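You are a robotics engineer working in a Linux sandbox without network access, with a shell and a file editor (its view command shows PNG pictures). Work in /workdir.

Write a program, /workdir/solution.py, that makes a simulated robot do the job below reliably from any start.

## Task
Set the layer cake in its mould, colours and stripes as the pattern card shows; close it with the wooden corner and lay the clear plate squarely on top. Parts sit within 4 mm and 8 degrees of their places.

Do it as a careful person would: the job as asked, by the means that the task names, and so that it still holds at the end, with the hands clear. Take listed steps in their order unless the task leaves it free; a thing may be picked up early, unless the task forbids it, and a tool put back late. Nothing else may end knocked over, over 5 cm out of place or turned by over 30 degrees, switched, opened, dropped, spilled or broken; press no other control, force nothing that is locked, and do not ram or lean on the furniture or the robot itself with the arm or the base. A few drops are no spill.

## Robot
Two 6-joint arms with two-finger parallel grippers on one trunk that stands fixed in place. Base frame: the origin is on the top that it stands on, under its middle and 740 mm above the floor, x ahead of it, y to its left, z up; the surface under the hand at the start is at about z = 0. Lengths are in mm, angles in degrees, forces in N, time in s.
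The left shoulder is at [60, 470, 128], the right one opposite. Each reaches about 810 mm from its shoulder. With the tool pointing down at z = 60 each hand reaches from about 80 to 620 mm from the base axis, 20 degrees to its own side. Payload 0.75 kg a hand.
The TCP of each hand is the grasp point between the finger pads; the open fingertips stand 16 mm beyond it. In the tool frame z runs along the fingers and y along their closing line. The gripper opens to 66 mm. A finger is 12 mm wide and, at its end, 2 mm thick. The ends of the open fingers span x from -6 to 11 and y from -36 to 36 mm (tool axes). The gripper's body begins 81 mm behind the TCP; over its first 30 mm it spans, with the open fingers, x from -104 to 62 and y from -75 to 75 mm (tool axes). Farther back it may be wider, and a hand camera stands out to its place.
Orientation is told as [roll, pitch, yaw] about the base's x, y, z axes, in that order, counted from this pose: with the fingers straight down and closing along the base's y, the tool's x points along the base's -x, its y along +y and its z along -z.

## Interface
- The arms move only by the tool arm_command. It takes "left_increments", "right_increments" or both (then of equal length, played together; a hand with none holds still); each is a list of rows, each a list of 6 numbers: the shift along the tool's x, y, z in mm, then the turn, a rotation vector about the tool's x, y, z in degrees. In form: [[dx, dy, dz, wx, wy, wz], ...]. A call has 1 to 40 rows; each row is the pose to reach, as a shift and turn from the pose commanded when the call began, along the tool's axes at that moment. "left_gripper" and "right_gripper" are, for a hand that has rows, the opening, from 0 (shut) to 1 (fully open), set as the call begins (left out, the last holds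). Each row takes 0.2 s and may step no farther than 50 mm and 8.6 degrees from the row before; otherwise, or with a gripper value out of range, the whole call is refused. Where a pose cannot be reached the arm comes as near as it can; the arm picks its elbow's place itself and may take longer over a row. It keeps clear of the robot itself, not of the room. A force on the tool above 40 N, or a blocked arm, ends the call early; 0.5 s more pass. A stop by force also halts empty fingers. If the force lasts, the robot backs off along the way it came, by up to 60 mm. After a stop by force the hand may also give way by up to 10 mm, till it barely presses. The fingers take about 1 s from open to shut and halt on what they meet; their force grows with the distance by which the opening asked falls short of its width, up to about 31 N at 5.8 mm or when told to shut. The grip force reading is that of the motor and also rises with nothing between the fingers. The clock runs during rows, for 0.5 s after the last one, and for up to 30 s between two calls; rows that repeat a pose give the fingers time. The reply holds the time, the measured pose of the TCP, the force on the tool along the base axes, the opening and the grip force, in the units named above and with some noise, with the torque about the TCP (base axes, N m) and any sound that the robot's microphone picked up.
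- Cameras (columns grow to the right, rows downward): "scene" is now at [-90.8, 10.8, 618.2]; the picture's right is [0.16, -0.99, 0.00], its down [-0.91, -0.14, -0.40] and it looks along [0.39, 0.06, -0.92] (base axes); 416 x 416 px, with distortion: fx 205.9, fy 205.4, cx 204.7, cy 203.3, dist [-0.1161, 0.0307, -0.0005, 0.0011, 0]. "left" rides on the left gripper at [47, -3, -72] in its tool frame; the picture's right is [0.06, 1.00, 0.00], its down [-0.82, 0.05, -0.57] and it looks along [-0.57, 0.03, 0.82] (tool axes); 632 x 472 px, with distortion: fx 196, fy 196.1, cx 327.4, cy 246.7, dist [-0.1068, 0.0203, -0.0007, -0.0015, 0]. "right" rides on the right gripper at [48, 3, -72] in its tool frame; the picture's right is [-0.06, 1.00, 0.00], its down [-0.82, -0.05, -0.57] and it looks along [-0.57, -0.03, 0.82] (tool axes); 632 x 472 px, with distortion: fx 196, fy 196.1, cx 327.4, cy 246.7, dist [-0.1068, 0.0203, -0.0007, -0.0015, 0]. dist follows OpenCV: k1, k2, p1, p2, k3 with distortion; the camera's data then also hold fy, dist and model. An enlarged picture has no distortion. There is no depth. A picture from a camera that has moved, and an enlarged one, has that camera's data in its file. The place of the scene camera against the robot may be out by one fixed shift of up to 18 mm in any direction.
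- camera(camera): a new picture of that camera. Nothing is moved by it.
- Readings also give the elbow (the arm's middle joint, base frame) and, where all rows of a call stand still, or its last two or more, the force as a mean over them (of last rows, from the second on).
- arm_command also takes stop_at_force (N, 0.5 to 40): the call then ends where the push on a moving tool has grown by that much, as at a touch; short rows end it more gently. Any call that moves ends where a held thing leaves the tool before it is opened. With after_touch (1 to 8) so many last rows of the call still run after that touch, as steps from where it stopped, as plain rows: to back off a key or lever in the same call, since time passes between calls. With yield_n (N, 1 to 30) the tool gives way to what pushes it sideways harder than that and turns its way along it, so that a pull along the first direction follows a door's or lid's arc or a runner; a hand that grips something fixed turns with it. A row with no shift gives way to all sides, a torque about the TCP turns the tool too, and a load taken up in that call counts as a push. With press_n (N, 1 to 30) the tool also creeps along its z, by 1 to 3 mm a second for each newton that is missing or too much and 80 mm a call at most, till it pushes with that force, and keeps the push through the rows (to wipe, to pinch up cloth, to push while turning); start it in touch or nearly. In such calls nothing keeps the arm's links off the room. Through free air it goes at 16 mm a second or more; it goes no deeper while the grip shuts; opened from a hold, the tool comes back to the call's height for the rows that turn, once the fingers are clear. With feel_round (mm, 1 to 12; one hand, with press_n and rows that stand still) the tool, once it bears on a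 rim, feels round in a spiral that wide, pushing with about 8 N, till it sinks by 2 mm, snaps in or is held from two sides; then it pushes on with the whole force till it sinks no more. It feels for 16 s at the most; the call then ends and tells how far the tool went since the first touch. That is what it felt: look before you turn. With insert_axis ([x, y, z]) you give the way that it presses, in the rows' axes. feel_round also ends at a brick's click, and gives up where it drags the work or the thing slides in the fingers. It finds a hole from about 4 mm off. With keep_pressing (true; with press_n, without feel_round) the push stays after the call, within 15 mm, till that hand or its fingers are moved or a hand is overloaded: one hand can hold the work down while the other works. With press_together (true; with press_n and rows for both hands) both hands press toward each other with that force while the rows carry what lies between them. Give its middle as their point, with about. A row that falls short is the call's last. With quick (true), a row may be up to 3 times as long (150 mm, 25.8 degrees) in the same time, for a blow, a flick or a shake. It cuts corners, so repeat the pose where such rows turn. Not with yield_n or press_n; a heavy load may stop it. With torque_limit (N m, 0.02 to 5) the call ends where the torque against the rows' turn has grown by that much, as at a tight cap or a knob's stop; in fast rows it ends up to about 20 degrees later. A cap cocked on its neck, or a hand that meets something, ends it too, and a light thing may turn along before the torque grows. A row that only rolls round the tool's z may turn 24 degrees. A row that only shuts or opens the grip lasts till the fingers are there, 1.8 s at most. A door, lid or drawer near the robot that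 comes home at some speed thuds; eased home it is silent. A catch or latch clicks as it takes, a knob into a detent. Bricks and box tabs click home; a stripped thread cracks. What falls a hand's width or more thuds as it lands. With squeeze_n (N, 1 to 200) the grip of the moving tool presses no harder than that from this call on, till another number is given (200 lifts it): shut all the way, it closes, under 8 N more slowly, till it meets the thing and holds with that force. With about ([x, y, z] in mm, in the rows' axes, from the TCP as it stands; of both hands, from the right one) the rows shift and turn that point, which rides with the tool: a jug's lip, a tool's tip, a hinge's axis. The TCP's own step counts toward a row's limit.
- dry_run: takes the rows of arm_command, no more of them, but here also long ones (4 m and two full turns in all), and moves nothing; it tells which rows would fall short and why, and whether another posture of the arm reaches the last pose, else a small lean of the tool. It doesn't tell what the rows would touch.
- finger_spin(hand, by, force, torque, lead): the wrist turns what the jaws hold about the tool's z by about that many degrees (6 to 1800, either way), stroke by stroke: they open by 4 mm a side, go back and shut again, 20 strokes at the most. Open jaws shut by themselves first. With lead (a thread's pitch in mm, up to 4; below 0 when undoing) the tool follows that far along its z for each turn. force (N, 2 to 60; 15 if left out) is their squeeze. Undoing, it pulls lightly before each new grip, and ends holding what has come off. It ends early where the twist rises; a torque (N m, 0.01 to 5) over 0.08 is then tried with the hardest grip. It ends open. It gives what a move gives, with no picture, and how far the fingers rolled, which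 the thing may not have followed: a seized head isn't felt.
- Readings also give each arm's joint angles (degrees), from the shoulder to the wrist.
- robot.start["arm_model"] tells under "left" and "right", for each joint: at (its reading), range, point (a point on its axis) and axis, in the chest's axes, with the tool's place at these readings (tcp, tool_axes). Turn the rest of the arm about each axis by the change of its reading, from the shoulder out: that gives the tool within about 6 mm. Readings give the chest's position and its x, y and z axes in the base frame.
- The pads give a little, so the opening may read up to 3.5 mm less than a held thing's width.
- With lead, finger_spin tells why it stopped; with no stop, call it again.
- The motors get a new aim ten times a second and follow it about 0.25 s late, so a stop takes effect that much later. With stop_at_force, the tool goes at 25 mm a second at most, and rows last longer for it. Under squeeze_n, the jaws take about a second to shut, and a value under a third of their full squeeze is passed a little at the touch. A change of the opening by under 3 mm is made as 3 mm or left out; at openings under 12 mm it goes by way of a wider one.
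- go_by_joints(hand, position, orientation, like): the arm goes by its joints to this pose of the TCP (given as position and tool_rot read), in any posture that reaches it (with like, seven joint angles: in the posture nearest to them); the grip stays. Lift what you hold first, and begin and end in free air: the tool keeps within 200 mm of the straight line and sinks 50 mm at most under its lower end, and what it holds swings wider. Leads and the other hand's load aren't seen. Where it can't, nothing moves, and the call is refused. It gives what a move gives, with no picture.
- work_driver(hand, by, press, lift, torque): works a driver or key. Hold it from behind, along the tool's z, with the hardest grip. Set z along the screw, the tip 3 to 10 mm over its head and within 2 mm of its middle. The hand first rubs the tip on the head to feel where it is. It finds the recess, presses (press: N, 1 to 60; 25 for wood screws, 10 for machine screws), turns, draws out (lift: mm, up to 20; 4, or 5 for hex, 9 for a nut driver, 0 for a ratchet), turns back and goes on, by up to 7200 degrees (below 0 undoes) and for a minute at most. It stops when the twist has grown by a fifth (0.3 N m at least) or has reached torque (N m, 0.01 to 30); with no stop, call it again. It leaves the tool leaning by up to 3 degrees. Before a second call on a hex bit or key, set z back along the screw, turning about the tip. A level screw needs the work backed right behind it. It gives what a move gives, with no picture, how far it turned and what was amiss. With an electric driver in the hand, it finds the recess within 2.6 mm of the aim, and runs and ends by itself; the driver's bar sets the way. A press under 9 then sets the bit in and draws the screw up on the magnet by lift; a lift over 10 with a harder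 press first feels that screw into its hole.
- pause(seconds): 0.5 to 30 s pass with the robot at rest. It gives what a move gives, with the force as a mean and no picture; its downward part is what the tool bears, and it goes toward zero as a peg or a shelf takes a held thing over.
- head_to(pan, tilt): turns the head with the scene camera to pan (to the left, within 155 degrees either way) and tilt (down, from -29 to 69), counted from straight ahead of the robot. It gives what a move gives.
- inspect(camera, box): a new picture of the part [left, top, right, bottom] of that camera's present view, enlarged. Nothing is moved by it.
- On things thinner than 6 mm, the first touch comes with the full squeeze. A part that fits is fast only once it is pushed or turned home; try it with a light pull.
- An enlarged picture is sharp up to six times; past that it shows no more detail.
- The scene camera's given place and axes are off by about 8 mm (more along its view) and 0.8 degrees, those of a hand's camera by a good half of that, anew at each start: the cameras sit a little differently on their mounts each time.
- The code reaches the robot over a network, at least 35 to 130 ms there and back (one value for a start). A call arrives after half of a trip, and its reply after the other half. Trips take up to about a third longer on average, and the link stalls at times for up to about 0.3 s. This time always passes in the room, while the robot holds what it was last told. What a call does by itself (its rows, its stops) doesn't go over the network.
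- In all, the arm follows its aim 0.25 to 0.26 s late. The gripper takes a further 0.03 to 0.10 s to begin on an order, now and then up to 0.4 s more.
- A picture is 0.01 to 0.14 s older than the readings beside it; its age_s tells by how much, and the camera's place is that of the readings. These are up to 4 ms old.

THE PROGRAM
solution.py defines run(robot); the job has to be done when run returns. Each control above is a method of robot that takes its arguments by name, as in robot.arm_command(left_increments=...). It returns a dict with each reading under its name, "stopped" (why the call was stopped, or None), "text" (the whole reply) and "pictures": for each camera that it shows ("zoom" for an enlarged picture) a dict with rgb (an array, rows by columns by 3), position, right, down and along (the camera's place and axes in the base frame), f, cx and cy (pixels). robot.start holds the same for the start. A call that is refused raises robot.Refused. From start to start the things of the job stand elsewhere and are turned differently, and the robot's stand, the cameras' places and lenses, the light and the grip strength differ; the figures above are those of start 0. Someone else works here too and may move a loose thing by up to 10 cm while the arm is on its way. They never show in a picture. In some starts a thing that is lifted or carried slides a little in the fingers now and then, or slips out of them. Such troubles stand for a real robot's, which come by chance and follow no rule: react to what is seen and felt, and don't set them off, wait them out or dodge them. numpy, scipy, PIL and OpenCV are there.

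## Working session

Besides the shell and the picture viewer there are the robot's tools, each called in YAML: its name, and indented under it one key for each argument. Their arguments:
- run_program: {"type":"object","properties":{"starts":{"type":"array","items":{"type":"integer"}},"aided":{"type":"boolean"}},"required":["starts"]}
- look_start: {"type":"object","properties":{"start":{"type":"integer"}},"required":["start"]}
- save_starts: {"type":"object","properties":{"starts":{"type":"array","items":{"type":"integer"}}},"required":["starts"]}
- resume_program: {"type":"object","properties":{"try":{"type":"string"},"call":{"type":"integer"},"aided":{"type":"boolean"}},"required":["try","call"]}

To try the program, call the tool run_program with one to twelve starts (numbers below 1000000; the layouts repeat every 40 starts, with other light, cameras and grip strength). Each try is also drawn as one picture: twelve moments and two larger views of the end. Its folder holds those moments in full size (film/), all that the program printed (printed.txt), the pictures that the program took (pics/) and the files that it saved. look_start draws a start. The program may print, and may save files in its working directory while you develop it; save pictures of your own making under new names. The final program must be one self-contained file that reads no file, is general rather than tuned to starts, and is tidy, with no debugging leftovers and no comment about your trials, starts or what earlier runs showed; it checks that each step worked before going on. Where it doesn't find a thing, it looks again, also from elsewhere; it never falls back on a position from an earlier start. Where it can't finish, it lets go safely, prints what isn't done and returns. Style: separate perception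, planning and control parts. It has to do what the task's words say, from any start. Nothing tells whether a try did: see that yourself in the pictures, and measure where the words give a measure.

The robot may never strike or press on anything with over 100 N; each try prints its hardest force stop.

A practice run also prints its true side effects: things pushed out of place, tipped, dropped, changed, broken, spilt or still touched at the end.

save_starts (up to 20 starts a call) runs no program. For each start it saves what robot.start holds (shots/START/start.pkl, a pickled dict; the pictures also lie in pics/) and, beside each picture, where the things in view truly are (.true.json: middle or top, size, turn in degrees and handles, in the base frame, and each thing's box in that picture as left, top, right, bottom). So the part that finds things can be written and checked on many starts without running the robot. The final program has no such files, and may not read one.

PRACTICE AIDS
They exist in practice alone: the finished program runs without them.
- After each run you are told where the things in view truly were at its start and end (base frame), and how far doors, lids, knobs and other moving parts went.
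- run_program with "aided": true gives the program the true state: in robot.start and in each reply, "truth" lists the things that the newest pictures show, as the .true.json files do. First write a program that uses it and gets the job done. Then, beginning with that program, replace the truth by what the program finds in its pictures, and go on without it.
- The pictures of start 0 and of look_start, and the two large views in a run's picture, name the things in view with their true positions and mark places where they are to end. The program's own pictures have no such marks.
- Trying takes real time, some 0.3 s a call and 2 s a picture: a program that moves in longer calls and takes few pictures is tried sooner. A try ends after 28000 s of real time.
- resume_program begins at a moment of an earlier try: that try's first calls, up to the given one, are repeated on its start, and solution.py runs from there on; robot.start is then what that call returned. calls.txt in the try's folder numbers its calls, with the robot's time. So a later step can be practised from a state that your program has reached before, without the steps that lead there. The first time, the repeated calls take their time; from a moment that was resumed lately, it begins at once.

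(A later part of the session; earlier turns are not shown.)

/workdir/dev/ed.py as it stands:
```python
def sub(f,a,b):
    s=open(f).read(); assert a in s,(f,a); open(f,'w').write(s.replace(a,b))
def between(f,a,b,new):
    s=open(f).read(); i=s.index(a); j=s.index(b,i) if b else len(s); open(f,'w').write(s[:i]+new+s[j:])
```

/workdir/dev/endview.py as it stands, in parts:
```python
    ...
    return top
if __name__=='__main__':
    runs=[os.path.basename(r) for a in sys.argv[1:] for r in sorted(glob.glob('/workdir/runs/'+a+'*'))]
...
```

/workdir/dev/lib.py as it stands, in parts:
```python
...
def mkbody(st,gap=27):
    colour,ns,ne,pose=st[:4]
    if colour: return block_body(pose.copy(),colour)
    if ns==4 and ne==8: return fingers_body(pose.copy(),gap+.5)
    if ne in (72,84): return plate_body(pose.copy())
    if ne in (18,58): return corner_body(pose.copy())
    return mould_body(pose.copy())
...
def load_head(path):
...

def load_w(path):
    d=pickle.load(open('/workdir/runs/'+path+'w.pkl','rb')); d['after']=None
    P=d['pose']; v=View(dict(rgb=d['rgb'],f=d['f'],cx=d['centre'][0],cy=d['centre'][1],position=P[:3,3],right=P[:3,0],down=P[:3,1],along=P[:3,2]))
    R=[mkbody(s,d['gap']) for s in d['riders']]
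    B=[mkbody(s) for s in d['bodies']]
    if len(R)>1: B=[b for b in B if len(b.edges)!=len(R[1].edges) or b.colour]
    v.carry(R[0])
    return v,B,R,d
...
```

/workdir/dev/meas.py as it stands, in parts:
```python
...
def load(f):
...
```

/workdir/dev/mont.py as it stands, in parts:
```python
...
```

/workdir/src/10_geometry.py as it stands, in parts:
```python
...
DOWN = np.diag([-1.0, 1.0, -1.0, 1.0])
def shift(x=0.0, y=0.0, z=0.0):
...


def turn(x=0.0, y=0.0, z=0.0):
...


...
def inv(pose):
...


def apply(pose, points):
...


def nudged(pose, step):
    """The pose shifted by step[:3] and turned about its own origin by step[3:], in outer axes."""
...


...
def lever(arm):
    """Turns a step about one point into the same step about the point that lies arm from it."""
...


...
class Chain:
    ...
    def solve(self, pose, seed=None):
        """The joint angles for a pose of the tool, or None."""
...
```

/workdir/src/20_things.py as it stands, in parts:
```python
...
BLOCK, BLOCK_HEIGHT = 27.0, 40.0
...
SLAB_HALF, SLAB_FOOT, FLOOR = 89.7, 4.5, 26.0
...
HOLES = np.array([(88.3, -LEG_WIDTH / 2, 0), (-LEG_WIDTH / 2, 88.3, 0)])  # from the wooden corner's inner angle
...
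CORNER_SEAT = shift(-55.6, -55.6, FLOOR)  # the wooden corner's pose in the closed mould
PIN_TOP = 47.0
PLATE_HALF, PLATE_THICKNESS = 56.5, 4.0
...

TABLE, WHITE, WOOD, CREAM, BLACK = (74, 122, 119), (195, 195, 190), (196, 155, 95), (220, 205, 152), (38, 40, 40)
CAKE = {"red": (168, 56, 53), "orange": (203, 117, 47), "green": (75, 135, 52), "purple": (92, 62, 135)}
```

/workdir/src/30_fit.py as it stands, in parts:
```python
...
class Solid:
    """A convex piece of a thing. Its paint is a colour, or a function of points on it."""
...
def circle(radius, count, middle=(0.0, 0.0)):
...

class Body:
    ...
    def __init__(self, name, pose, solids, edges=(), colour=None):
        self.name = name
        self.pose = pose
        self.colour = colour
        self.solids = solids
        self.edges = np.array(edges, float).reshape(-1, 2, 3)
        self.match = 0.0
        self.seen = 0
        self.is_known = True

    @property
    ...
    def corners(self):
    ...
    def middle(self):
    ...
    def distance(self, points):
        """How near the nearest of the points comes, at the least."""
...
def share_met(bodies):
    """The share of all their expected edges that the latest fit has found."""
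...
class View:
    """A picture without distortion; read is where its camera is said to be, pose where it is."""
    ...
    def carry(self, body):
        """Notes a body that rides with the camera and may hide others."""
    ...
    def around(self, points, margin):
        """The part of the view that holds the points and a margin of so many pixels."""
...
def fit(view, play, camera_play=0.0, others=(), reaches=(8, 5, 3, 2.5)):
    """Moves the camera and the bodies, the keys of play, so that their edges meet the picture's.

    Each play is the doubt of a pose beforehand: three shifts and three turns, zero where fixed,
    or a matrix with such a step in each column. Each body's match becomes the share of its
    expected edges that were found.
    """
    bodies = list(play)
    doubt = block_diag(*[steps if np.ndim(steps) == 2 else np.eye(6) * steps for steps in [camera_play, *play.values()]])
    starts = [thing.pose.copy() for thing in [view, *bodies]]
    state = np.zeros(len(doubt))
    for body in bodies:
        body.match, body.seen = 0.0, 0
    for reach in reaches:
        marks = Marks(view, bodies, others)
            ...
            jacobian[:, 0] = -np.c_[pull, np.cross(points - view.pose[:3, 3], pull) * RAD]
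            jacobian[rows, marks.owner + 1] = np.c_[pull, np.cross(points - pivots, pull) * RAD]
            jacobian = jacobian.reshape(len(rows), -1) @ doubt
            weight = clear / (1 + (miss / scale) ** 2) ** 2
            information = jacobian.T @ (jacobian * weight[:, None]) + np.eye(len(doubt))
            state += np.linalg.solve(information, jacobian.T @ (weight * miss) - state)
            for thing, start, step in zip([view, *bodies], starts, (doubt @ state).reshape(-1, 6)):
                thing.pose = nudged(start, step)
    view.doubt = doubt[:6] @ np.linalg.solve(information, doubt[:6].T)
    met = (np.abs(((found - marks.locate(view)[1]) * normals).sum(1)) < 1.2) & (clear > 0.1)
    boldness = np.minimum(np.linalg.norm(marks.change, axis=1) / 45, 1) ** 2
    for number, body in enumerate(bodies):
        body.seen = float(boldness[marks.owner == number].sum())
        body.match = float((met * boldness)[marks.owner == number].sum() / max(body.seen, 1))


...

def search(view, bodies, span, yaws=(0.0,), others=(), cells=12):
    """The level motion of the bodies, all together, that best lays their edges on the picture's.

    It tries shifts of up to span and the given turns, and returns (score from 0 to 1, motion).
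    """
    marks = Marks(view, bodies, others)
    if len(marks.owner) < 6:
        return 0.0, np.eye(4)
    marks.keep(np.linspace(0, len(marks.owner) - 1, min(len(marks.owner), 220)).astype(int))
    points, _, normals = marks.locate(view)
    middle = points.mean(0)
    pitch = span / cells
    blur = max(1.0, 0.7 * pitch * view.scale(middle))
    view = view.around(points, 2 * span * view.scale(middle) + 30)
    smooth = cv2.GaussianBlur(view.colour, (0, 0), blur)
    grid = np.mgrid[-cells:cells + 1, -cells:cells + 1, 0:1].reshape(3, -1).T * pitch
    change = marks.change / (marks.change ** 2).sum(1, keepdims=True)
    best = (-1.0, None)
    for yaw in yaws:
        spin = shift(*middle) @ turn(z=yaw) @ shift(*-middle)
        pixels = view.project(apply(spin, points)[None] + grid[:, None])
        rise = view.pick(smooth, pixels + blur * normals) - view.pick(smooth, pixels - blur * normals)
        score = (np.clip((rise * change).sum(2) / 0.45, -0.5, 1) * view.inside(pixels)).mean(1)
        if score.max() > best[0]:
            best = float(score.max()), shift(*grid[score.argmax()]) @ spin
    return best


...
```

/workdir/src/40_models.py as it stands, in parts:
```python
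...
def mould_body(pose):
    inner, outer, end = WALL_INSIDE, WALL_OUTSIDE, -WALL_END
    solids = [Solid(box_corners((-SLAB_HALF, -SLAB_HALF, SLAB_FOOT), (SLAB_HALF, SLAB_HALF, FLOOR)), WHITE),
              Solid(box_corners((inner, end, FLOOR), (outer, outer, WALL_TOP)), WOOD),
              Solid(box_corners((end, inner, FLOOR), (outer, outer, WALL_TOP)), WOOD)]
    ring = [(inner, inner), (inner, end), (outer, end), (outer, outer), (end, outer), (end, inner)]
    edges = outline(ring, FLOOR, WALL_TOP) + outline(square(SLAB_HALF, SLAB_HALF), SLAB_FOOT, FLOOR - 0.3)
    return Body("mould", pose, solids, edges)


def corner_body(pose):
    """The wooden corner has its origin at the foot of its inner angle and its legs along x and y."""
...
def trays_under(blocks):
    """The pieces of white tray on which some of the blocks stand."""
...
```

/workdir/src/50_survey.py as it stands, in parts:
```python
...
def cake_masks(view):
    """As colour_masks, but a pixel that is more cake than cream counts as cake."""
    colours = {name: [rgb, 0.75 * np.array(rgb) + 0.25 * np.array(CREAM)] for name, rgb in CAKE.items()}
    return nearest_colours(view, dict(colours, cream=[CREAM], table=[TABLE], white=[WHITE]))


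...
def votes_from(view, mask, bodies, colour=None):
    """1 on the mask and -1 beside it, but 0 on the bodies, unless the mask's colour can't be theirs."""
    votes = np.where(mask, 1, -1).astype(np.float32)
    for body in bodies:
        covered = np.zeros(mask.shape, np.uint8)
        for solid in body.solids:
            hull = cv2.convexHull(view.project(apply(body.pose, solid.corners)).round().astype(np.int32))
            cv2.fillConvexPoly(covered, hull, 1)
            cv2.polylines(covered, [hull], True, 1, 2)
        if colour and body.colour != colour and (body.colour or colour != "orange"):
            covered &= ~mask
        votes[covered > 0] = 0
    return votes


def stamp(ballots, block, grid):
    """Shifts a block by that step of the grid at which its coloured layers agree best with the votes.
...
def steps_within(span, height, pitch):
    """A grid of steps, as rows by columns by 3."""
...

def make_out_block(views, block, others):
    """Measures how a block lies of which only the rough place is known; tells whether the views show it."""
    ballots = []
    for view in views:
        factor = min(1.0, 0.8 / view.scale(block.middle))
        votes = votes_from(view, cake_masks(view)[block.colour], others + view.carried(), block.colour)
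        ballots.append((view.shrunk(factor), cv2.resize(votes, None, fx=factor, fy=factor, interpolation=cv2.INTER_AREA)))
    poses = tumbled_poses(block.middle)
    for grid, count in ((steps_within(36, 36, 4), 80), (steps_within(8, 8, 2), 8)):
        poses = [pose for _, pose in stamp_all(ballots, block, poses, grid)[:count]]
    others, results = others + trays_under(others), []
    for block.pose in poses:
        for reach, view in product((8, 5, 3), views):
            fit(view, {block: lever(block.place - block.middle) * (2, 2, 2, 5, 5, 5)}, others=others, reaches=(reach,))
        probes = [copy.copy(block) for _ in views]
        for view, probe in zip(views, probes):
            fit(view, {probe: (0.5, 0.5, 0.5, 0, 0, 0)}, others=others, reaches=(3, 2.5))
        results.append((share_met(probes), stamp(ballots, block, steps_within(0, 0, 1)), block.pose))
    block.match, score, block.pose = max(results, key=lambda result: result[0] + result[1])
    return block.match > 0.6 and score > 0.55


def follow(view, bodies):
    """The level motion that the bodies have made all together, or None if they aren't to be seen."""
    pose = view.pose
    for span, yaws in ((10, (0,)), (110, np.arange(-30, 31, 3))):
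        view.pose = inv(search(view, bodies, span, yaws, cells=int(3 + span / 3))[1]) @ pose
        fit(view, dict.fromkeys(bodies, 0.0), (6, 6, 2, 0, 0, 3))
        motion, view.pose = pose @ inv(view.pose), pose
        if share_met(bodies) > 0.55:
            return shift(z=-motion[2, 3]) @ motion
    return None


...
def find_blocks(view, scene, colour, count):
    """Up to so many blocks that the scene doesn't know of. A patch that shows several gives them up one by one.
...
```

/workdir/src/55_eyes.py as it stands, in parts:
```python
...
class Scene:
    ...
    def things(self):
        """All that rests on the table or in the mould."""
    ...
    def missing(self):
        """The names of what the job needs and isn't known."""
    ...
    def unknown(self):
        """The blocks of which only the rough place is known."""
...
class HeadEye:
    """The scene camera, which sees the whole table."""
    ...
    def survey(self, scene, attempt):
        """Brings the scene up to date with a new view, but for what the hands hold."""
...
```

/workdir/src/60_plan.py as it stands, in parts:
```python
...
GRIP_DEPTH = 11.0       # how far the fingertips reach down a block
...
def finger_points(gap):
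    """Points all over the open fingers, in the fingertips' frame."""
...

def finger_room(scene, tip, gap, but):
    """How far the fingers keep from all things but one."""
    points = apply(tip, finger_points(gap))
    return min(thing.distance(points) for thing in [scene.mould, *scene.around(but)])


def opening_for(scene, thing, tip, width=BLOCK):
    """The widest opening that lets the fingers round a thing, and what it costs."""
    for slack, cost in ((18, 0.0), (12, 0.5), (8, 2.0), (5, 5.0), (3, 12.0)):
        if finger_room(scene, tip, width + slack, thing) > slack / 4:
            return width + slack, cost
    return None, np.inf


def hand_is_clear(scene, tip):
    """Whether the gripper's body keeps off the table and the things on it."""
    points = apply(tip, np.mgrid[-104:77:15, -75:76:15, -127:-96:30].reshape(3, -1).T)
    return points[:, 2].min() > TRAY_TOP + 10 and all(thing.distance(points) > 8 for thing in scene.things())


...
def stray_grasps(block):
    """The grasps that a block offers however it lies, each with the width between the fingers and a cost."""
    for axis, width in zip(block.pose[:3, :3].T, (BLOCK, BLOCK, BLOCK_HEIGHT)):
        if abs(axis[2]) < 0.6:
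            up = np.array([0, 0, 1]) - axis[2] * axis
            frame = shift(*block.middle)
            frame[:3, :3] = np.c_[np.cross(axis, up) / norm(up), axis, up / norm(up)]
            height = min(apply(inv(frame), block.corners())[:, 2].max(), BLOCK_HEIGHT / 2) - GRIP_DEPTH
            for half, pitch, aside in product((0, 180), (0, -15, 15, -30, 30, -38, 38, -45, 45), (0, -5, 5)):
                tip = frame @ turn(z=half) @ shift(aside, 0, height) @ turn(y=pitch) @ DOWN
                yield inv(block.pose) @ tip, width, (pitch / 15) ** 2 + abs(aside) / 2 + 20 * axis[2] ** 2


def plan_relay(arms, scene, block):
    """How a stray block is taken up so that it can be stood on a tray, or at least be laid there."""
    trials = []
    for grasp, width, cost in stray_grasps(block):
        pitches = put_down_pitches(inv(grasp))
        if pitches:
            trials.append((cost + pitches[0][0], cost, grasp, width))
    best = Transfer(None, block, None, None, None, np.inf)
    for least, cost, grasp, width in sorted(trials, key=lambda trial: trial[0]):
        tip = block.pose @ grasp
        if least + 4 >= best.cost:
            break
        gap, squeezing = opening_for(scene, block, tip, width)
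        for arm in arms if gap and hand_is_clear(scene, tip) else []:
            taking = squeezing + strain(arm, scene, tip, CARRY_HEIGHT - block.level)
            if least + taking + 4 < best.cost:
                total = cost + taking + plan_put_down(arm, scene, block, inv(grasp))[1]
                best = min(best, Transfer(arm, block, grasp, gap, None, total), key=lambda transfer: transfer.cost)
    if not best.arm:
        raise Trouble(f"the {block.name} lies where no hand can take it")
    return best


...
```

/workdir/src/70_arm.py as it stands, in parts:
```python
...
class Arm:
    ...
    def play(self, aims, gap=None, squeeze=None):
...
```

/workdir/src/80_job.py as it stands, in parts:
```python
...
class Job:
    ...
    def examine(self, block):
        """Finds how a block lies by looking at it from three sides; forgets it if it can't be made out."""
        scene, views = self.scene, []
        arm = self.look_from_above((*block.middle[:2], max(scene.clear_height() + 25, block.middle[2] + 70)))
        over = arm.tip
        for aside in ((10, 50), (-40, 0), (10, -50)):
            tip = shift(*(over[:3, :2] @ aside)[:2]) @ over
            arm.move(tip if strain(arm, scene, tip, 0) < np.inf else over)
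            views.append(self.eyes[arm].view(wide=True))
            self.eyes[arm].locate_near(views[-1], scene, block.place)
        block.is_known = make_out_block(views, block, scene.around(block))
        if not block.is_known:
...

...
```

View /workdir/view/b.png

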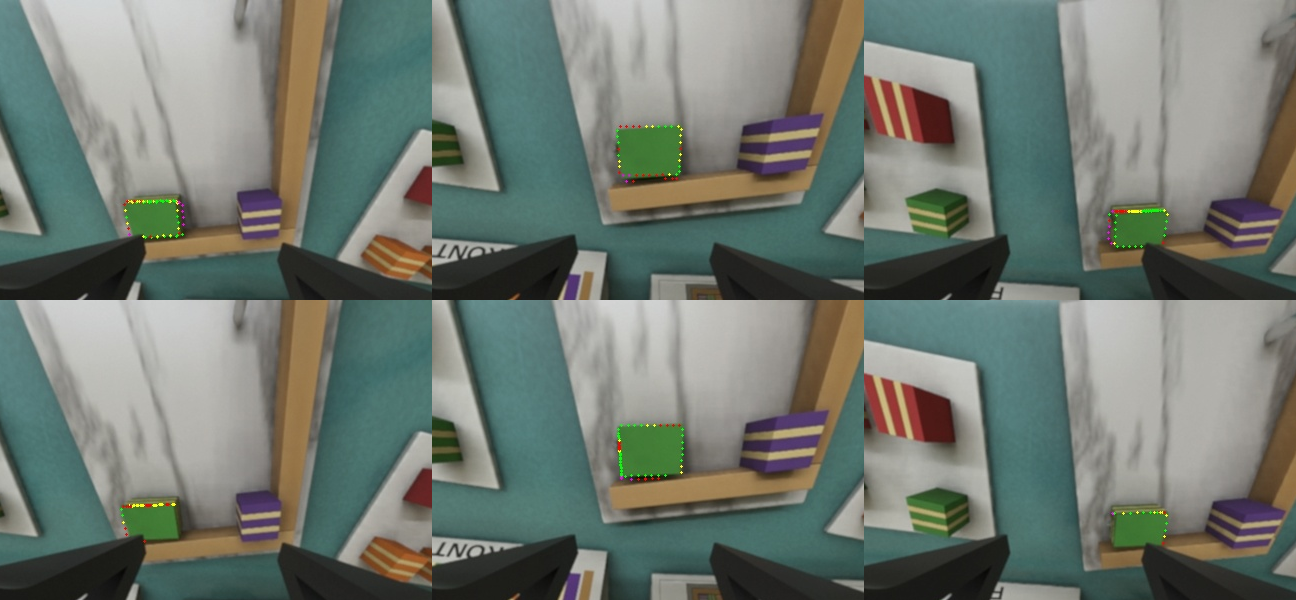

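```bash
cd /workdir && python - <<'EOF'
exec(open('dev/ed.py').read())
f='src/20_things.py'
sub(f,'PIN_TOP = 47.0','PIN_RADIUS, PIN_TOP = 3.0, 47.0')
sub(f,'''TABLE, WHITE, WOOD, CREAM, BLACK = (74, 122, 119), (195, 195, 190), (196, 155, 95), (220, 205, 152), (38, 40, 40)
''','''TABLE, WHITE, STEEL, BLACK = (74, 122, 119), (195, 195, 190), (150, 150, 148), (38, 40, 40)
WOOD, CREAM = (196, 155, 95), (220, 205, 152)
''')
f='src/40_models.py'
sub(f,'''    ring = [(inner, inner), (inner, end)''','''    for pin in apply(CORNER_SEAT, HOLES):
        solids.append(Solid([(*point, z) for point in circle(PIN_RADIUS, 8, pin) for z in (FLOOR, PIN_TOP)], STEEL))
    ring = [(inner, inner), (inner, end)''')
f='src/30_fit.py'
sub(f,'''        self.match = 0.0
        self.seen = 0
        self.is_known = True
''','''        self.match = self.seen = 0.0
        self.doubt = None
        self.is_known = True
''')
sub(f,'''    or a matrix with such a step in each column. Each body's match becomes the share of its
    expected edges that were found.
''','''    or a matrix with such a step in each column. Each body's match becomes the share of its
    expected edges that were found, and each doubt the covariance of that pose afterwards.
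''')
sub(f,'''    view.doubt = doubt[:6] @ np.linalg.solve(information, doubt[:6].T)
''','''    for thing, steps in zip([view, *bodies], doubt.reshape(-1, 6, len(doubt))):
        thing.doubt = steps @ np.linalg.solve(information, steps.T)
''')
sub(f,'''def search(view, bodies, span''','''def fit_jointly(views, body, play, others):
    """Fits a body to several views, each of which may be out a little; tells how well it meets them."""
    for reaches in ((8, 5), (5, 3), (3, 2.5)):
        body.doubt, probes = play @ play.T, []
        for view in views:
            fit(copy.copy(view), {body: np.linalg.cholesky(body.doubt)}, (0.4, 0.4, 0.4, 0, 0, 0), others, reaches)
            probes.append(copy.copy(body))
    body.match = share_met(probes)
    return body.match


def search(view, bodies, span''')
f='src/50_survey.py'
sub(f,'dict(colours, cream=[CREAM], table=[TABLE], white=[WHITE])','dict(colours, wood=[WOOD], cream=[CREAM], table=[TABLE], white=[WHITE])')
sub(f,'''        if colour and body.colour != colour and (body.colour or colour != "orange"):
''','''        if colour and body.colour != colour:
''')
between(f,'''        for reach, view in product((8, 5, 3), views):''','''    block.match, score, block.pose = max''','''        match = fit_jointly(views, block, lever(block.place - block.middle) * (3, 3, 3, 6, 6, 6), others)
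        results.append((match, stamp(ballots, block, steps_within(0, 0, 1)), block.pose))
''')
f='src/60_plan.py'
between(f,'def finger_room(scene, tip, gap, but):','def hand_is_clear','''def finger_room(scene, tip, gap, but):
    """How far the fingers keep from all things but one."""
    points = apply(tip, finger_points(gap))
    return min(thing.distance(points) for thing in {scene.mould, *scene.around(but)})


def opening_for(scene, thing, tip, width=BLOCK):
    """The widest opening from which the fingers can shut on a thing, and what it costs."""
    best = (None, np.inf)
    for slack, cost in ((3, 12.0), (5, 5.0), (8, 2.0), (12, 0.5), (18, 0.0)):
        if finger_room(scene, tip, width + slack, thing) < slack / 4:
            break
        best = (width + slack, cost)
    return best


''')
between(f,'''            height = min(apply(inv(frame), block.corners())''','''def plan_relay''','''            top = min(apply(inv(frame), block.corners())[:, 2].max(), BLOCK_HEIGHT / 2)
            for half, pitch, aside, depth in product((0, 180), (0, -15, 15, -30, 30, -38, 38, -45, 45), (0, -4, 4, -8, 8),
                                                     (GRIP_DEPTH, 6)):
                tip = frame @ turn(z=half) @ shift(aside, 0, top - depth) @ turn(y=pitch) @ DOWN
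                cost = (pitch / 15) ** 2 + (aside / 2.5) ** 2 + 2 * (GRIP_DEPTH - depth) + 20 * axis[2] ** 2
                yield inv(block.pose) @ tip, width, cost


''')
sub('src/80_job.py','((10, 50), (-40, 0), (10, -50))','((0, 60), (55, 0), (0, -60))')
EOF
cd dev; sed -i 's/if ns==4 and ne==8/if ns==4 and ne==8/' lib.py; cat > t17.py <<'EOF'
from lib import *
import time
def load_mo(f):
    d=pickle.load(open(f,'rb')); V=[]
    for e in d['views']:
        P=e['pose']; v=View(dict(rgb=e['rgb'],f=e['f'],cx=e['centre'][0],cy=e['centre'][1],position=P[:3,3],right=P[:3,0],down=P[:3,1],along=P[:3,2]))
        for s in e['riders']: v.carry(mkbody(s,66))
        V.append(v)
    return V,mkbody(d['block']),[mkbody(s) for s in d['others']]
if __name__=='__main__':
  for f in sys.argv[1:]:
    V,b,O=load_mo('/workdir/runs/'+f.replace(':','/looks/')+'mo.pkl'); t=time.time(); ok=make_out_block(V,b,O)
    print(f,ok,b.middle,b.pose[2,:3],round(b.level,1),round(b.match,2),round(time.time()-t,1),flush=True)
EOF
(python t17.py 026_start27:021 026_start27:027 026_start27:034 026_start27:041 026_start27:048 026_start27:057 > /tmp/a0.txt 2>&1 &); python t17.py 026_start25:018 026_start25:024 026_start26:058 026_start27:178 026_start24:017 026_start25:065 026_start25:073; sleep 5; cat /tmp/a0.txt
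```

```text
026_start25:018 True [263.18 -78.29  13.85] [0.05 1.   0.01] -0.6 0.79 11.9
026_start25:024 True [361.33 -67.98  14.47] [-0.04  1.    0.01] 0.4 1.0 10.4
026_start26:058 True [289.   118.61  18.15] [-0.03  0.97 -0.23] -0.1 1.0 9.0
026_start27:178 True [245.12 -54.15  14.26] [1.   0.01 0.01] 0.3 1.0 8.6
026_start24:017 True [ 257.42 -317.23   20.6 ] [ 1.    0.   -0.01] 6.9 0.99 8.7
026_start25:065 False [213.8  271.72  27.57] [0.11 0.92 0.37] 6.1 0.35 8.6
026_start25:073 False [213.41 274.51  29.02] [0.1  0.98 0.19] 10.8 0.3 8.6
026_start27:021 True [310.4   30.12  40.48] [ 0.22 -0.97  0.07] 22.9 0.88 12.1
026_start27:027 True [310.68  28.99  39.96] [ 0.23 -0.97  0.  ] 23.6 0.92 9.8
026_start27:034 True [311.01  28.09  39.46] [0.23 0.97 0.02] 22.9 0.86 9.3
026_start27:041 True [311.22  28.42  39.92] [ 0.23 -0.97 -0.01] 23.6 0.86 8.7
026_start27:048 True [311.37  28.12  39.97] [0.23 0.97 0.02] 23.4 0.87 8.6
026_start27:057 True [288.68 398.03  20.79] [-0.05  0.99  0.09] 4.9 0.96 8.8
```

```bash
cd /workdir && python - <<'EOF'
exec(open('dev/ed.py').read())
f='src/50_survey.py'
sub(f,'''def make_out_block(views, block, others):''','''def levelled(pose):
    """A block's pose turned about its middle till it lies on a face."""
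    axis = pose[:3, np.abs(pose[2, :3]).argmax()]
    spin = Rotation.align_vectors([(0, 0, np.sign(axis[2]))], [axis])[0].as_rotvec(degrees=True)
    return nudged(pose @ shift(z=BLOCK_HEIGHT / 2), np.r_[0, 0, 0, spin]) @ shift(z=-BLOCK_HEIGHT / 2)


def make_out_block(views, block, others):''')
between(f,'''    others, results = others + trays_under(others), []''','''def follow(view''','''    others, results = others + trays_under(others), []
    for pose, is_level in product(poses, (True, False)):
        block.pose, slant = (levelled(pose), 0.3) if is_level else (pose, 6)
        match = fit_jointly(views, block, lever(block.place - block.middle) * (3, 3, 3, slant, slant, 6), others)
        score = stamp(ballots, block, steps_within(0, 0, 1))
        results.append((match + score / 2 + is_level / 20, match, score, block.pose))
    _, block.match, score, block.pose = max(results, key=lambda result: result[0])
    return block.match > 0.6 and score > 0.55


''')
EOF
cd dev; (python t17.py 026_start27:021 026_start27:027 026_start27:034 026_start27:041 026_start27:048 026_start27:057 > /tmp/a0.txt 2>&1 &); python t17.py 026_start25:018 026_start25:024 026_start26:058 026_start27:178 026_start24:017 026_start25:065 ; sleep 8; cat /tmp/a0.txt
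cat > t18.py <<'EOF'
from lib import *
# false patches for any colour once all things are known
for f in sorted(glob.glob('/workdir/runs/02[1346]*/looks/*head.pkl'))[int(sys.argv[1])::3]:
    v,sc=load_head(f[:-8])
    if not sc.mould or sc.backdrop is None: continue
    for b in sc.things(): b.is_known=getattr(b,'is_known',True)
    if sc.corner: sc.corner.solids=corner_body(sc.corner.pose).solids
    sc.mould.solids=mould_body(sc.mould.pose).solids
    H=HeadEye(None); H.view=lambda a:v; sc.held=set() if not any(h.colour for h in sc.held) else sc.held
    try: H.survey(sc,0)
    except Trouble as e: print(f,e); continue
    out=[(b.colour,b.middle.round(),round(b.match,2)) for c in CAKE for b in find_blocks(v,sc,c,5)]
    if out or sc.unknown() or sc.missing(): print(f[14:26],f[-11:-8],sc.missing(),[(b.colour,b.middle.round()) for b in sc.unknown()],'extra',out,flush=True)
EOF
(python t18.py 0 > /tmp/a0.txt 2>&1 &); python t18.py 1 2>&1 | cut -c1-250 | head -30;  cut -c1-250 /tmp/a0.txt | head -30
```

```text
026_start25:018 True [263.59 -78.28  13.92] [0. 1. 0.] 0.3 0.79 9.3
026_start25:024 True [361.49 -67.88  14.54] [-0.01  1.    0.  ] 0.9 0.98 9.3
026_start26:058 True [289.   118.61  18.15] [-0.03  0.97 -0.23] -0.1 1.0 9.5
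026_start27:178 True [245.06 -54.24  14.18] [1.   0.01 0.  ] 0.6 1.0 9.5
026_start24:017 True [ 257.41 -317.27   20.59] [ 1.  0. -0.] 7.0 0.99 9.4
026_start25:065 False [213.8  271.72  27.57] [0.11 0.92 0.37] 6.1 0.35 9.3
026_start27:021 True [307.99  28.74  40.11] [-0. -1. -0.] 26.6 0.91 9.5
026_start27:027 True [308.01  28.71  40.08] [-0. -1. -0.] 26.5 0.92 9.4
026_start27:034 True [308.31  28.27  40.04] [-0.  1.  0.] 26.5 0.91 9.5
026_start27:041 True [308.51  28.24  40.15] [-0.  1.  0.] 26.6 0.92 10.0
026_start27:048 True [308.57  28.23  40.04] [-0.  1. -0.] 26.5 0.91 9.3
026_start27:057 True [288.98 398.72  20.55] [-0.01  1.    0.  ] 6.9 0.95 9.4
021_start23/ 108 [] [] extra [('orange', array([ 473., -302.,   27.]), 0.34), ('purple', array([ 475., -242.,   27.]), 0.43)]
021_start23/ 111 [] [] extra [('orange', array([ 473., -302.,   27.]), 0.29), ('purple', array([ 475., -242.,   27.]), 0.43)]
024_start24/ 117 ['green block'] [] extra []
024_start24/ 123 [] [('green', array([ 261., -133.,   27.]))] extra []
024_start27/ 017 [] [('green', array([258., -23.,  46.]))] extra []
024_start27/ 061 [] [('orange', array([283., 210.,  27.]))] extra []
026_start24/ 056 [] [('orange', array([199., 175.,  20.]))] extra []
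026_start25/ 017 [] [('green', array([261., -78.,  20.]))] extra []
026_start25/ 064 [] [('orange', array([258.,  96.,  46.]))] extra []
026_start25/ 076 [] [('orange', array([258.,  96.,  46.]))] extra []
026_start25/ 088 [] [('orange', array([258.,  96.,  46.]))] extra []
026_start25/ 100 [] [('orange', array([258.,  96.,  46.]))] extra []
026_start25/ 112 [] [('orange', array([258.,  96.,  46.]))] extra []
026_start26/ 098 [] [('green', array([ 260., -185.,   27.]))] extra []
026_start26/ 172 [] [('orange', array([186.,  -8.,  46.]))] extra []
026_start26/ 180 [] [('orange', array([186.,  -8.,  46.]))] extra []
026_start26/ 188 [] [('orange', array([186.,  -8.,  46.]))] extra []
026_start26/ 196 [] [('orange', array([186.,  -9.,  46.]))] extra []
026_start26/ 204 [] [('orange', array([186.,  -8.,  46.]))] extra []
026_start26/ 212 [] [('orange', array([186.,  -8.,  46.]))] extra []
026_start26/ 220 [] [('orange', array([186.,  -8.,  46.]))] extra []
026_start26/ 228 [] [('orange', array([186.,  -8.,  46.]))] extra []
026_start26/ 236 [] [('orange', array([186.,  -8.,  46.]))] extra []
026_start26/ 244 [] [('orange', array([186.,  -8.,  46.]))] extra []
026_start26/ 252 [] [('orange', array([186.,  -8.,  46.]))] extra []
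026_start27/ 026 [] [('green', array([306.,  28.,  46.]))] extra []
026_start27/ 047 [] [('green', array([306.,  27.,  46.]))] extra []
021_start23/ 107 [] [] extra [('orange', array([ 473., -302.,   27.]), 0.29), ('purple', array([ 475., -242.,   27.]), 0.43)]
021_start23/ 110 [] [] extra [('orange', array([ 473., -302.,   27.]), 0.29), ('purple', array([ 475., -242.,   27.]), 0.43)]
024_start24/ 119 ['green block'] [('green', array([ 283., -143.,   27.]))] extra []
024_start25/ 024 [] [('green', array([257., 462.,  27.]))] extra []
024_start27/ 057 [] [('orange', array([283., 210.,  27.]))] extra []
026_start24/ 166 [] [('orange', array([ 261., -288.,   27.]))] extra []
026_start25/ 072 [] [('orange', array([258.,  96.,  46.]))] extra []
026_start25/ 084 [] [('orange', array([258.,  96.,  46.]))] extra []
026_start25/ 096 [] [('orange', array([258.,  96.,  46.]))] extra []
026_start25/ 108 [] [('orange', array([258.,  96.,  46.]))] extra []
026_start26/ 017 [] [('green', array([223., -60.,  46.]))] extra []
026_start26/ 174 [] [('orange', array([189.,  -9.,  46.]))] extra []
026_start26/ 182 [] [('orange', array([189.,  -9.,  46.]))] extra []
026_start26/ 190 [] [('orange', array([189.,  -9.,  46.]))] extra []
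026_start26/ 198 [] [('orange', array([189.,  -9.,  46.]))] extra []
```

```bash
cd /workdir; ls; wc -l src/*.py; cat dev/build.sh; cat dev/inj.py; cat dev/ev.sh
```

```text
dev
pics
runs
shots
solution.py
src
start0
view
   140 src/10_geometry.py
    26 src/20_things.py
   373 src/30_fit.py
    85 src/40_models.py
   342 src/50_survey.py
   288 src/55_eyes.py
   332 src/60_plan.py
   220 src/70_arm.py
   416 src/80_job.py
  2222 total
cd /workdir; cat src/*.py dev/debug.py "$@" > solution.py; python -m pyflakes solution.py 2>/dev/null | head; python -c "compile(open('solution.py').read(),'s','exec')"

# ---- fault injection ----
MOST_STEPS, MOST_MISHAPS = 120, 16
_RNG = np.random.default_rng(int(abs(time.time() * 1000)) % 2 ** 31)
_DROP = dict.fromkeys(CELLS[1::3], None); _sb = Job.set_block
def set_block(self, transfer, cell):
    if cell not in _DROP: return _sb(self, transfer, cell)
    part = _DROP.pop(cell); part = _RNG.uniform(0, 1) if part is None else part
    arm, scene = transfer.arm, self.scene
    turned = transfer.setting.heading - 90 * round(yaw_of(transfer.grasp @ DOWN) / 90)
    goal = scene.mould.pose @ shift(*resting_place(scene, cell) - 4, CARRY_HEIGHT) @ leaning(transfer.setting) @ turn(z=turned) @ inv(arm.hold)
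    arm.move(above(arm.tip, CARRY_HEIGHT - arm.held_level()), speed=70)
    course = arm.course([goal], 110)
    k = int(np.clip(part * len(course), 1, len(course) - 2))
    arm.follow(course[:k + 1])
    log('INJECT', cell, round(part, 2), (arm.tip @ arm.hold)[:3, 3], 'in mould', apply(inv(scene.mould.pose), (arm.tip @ arm.hold)[:3, 3]))
    if _RNG.uniform() < 0.6:
        arm.follow([arm.joints, arm.joints + np.r_[0, 0, 0, _RNG.uniform(-4, 4, 2), 0], arm.joints + np.r_[0, 0, 0, _RNG.uniform(-4, 4, 2), 0]])
    arm.follow([arm.joints, *course[k + 1:k + 4]], gap=34)
    raise Trouble('injected drop')
Job.set_block = set_block
for d in /workdir/runs/$1*; do echo "== $(basename $d)"; grep -E "INJECT|MAKEOUT|RELAY|PUSH|TROUBLE|STOPPED|KEY|Traceback|SET (wooden|plate)" $d/log.txt | grep -v "injected drop" | cut -c1-${2:-150} | head -${3:-30}; done
```

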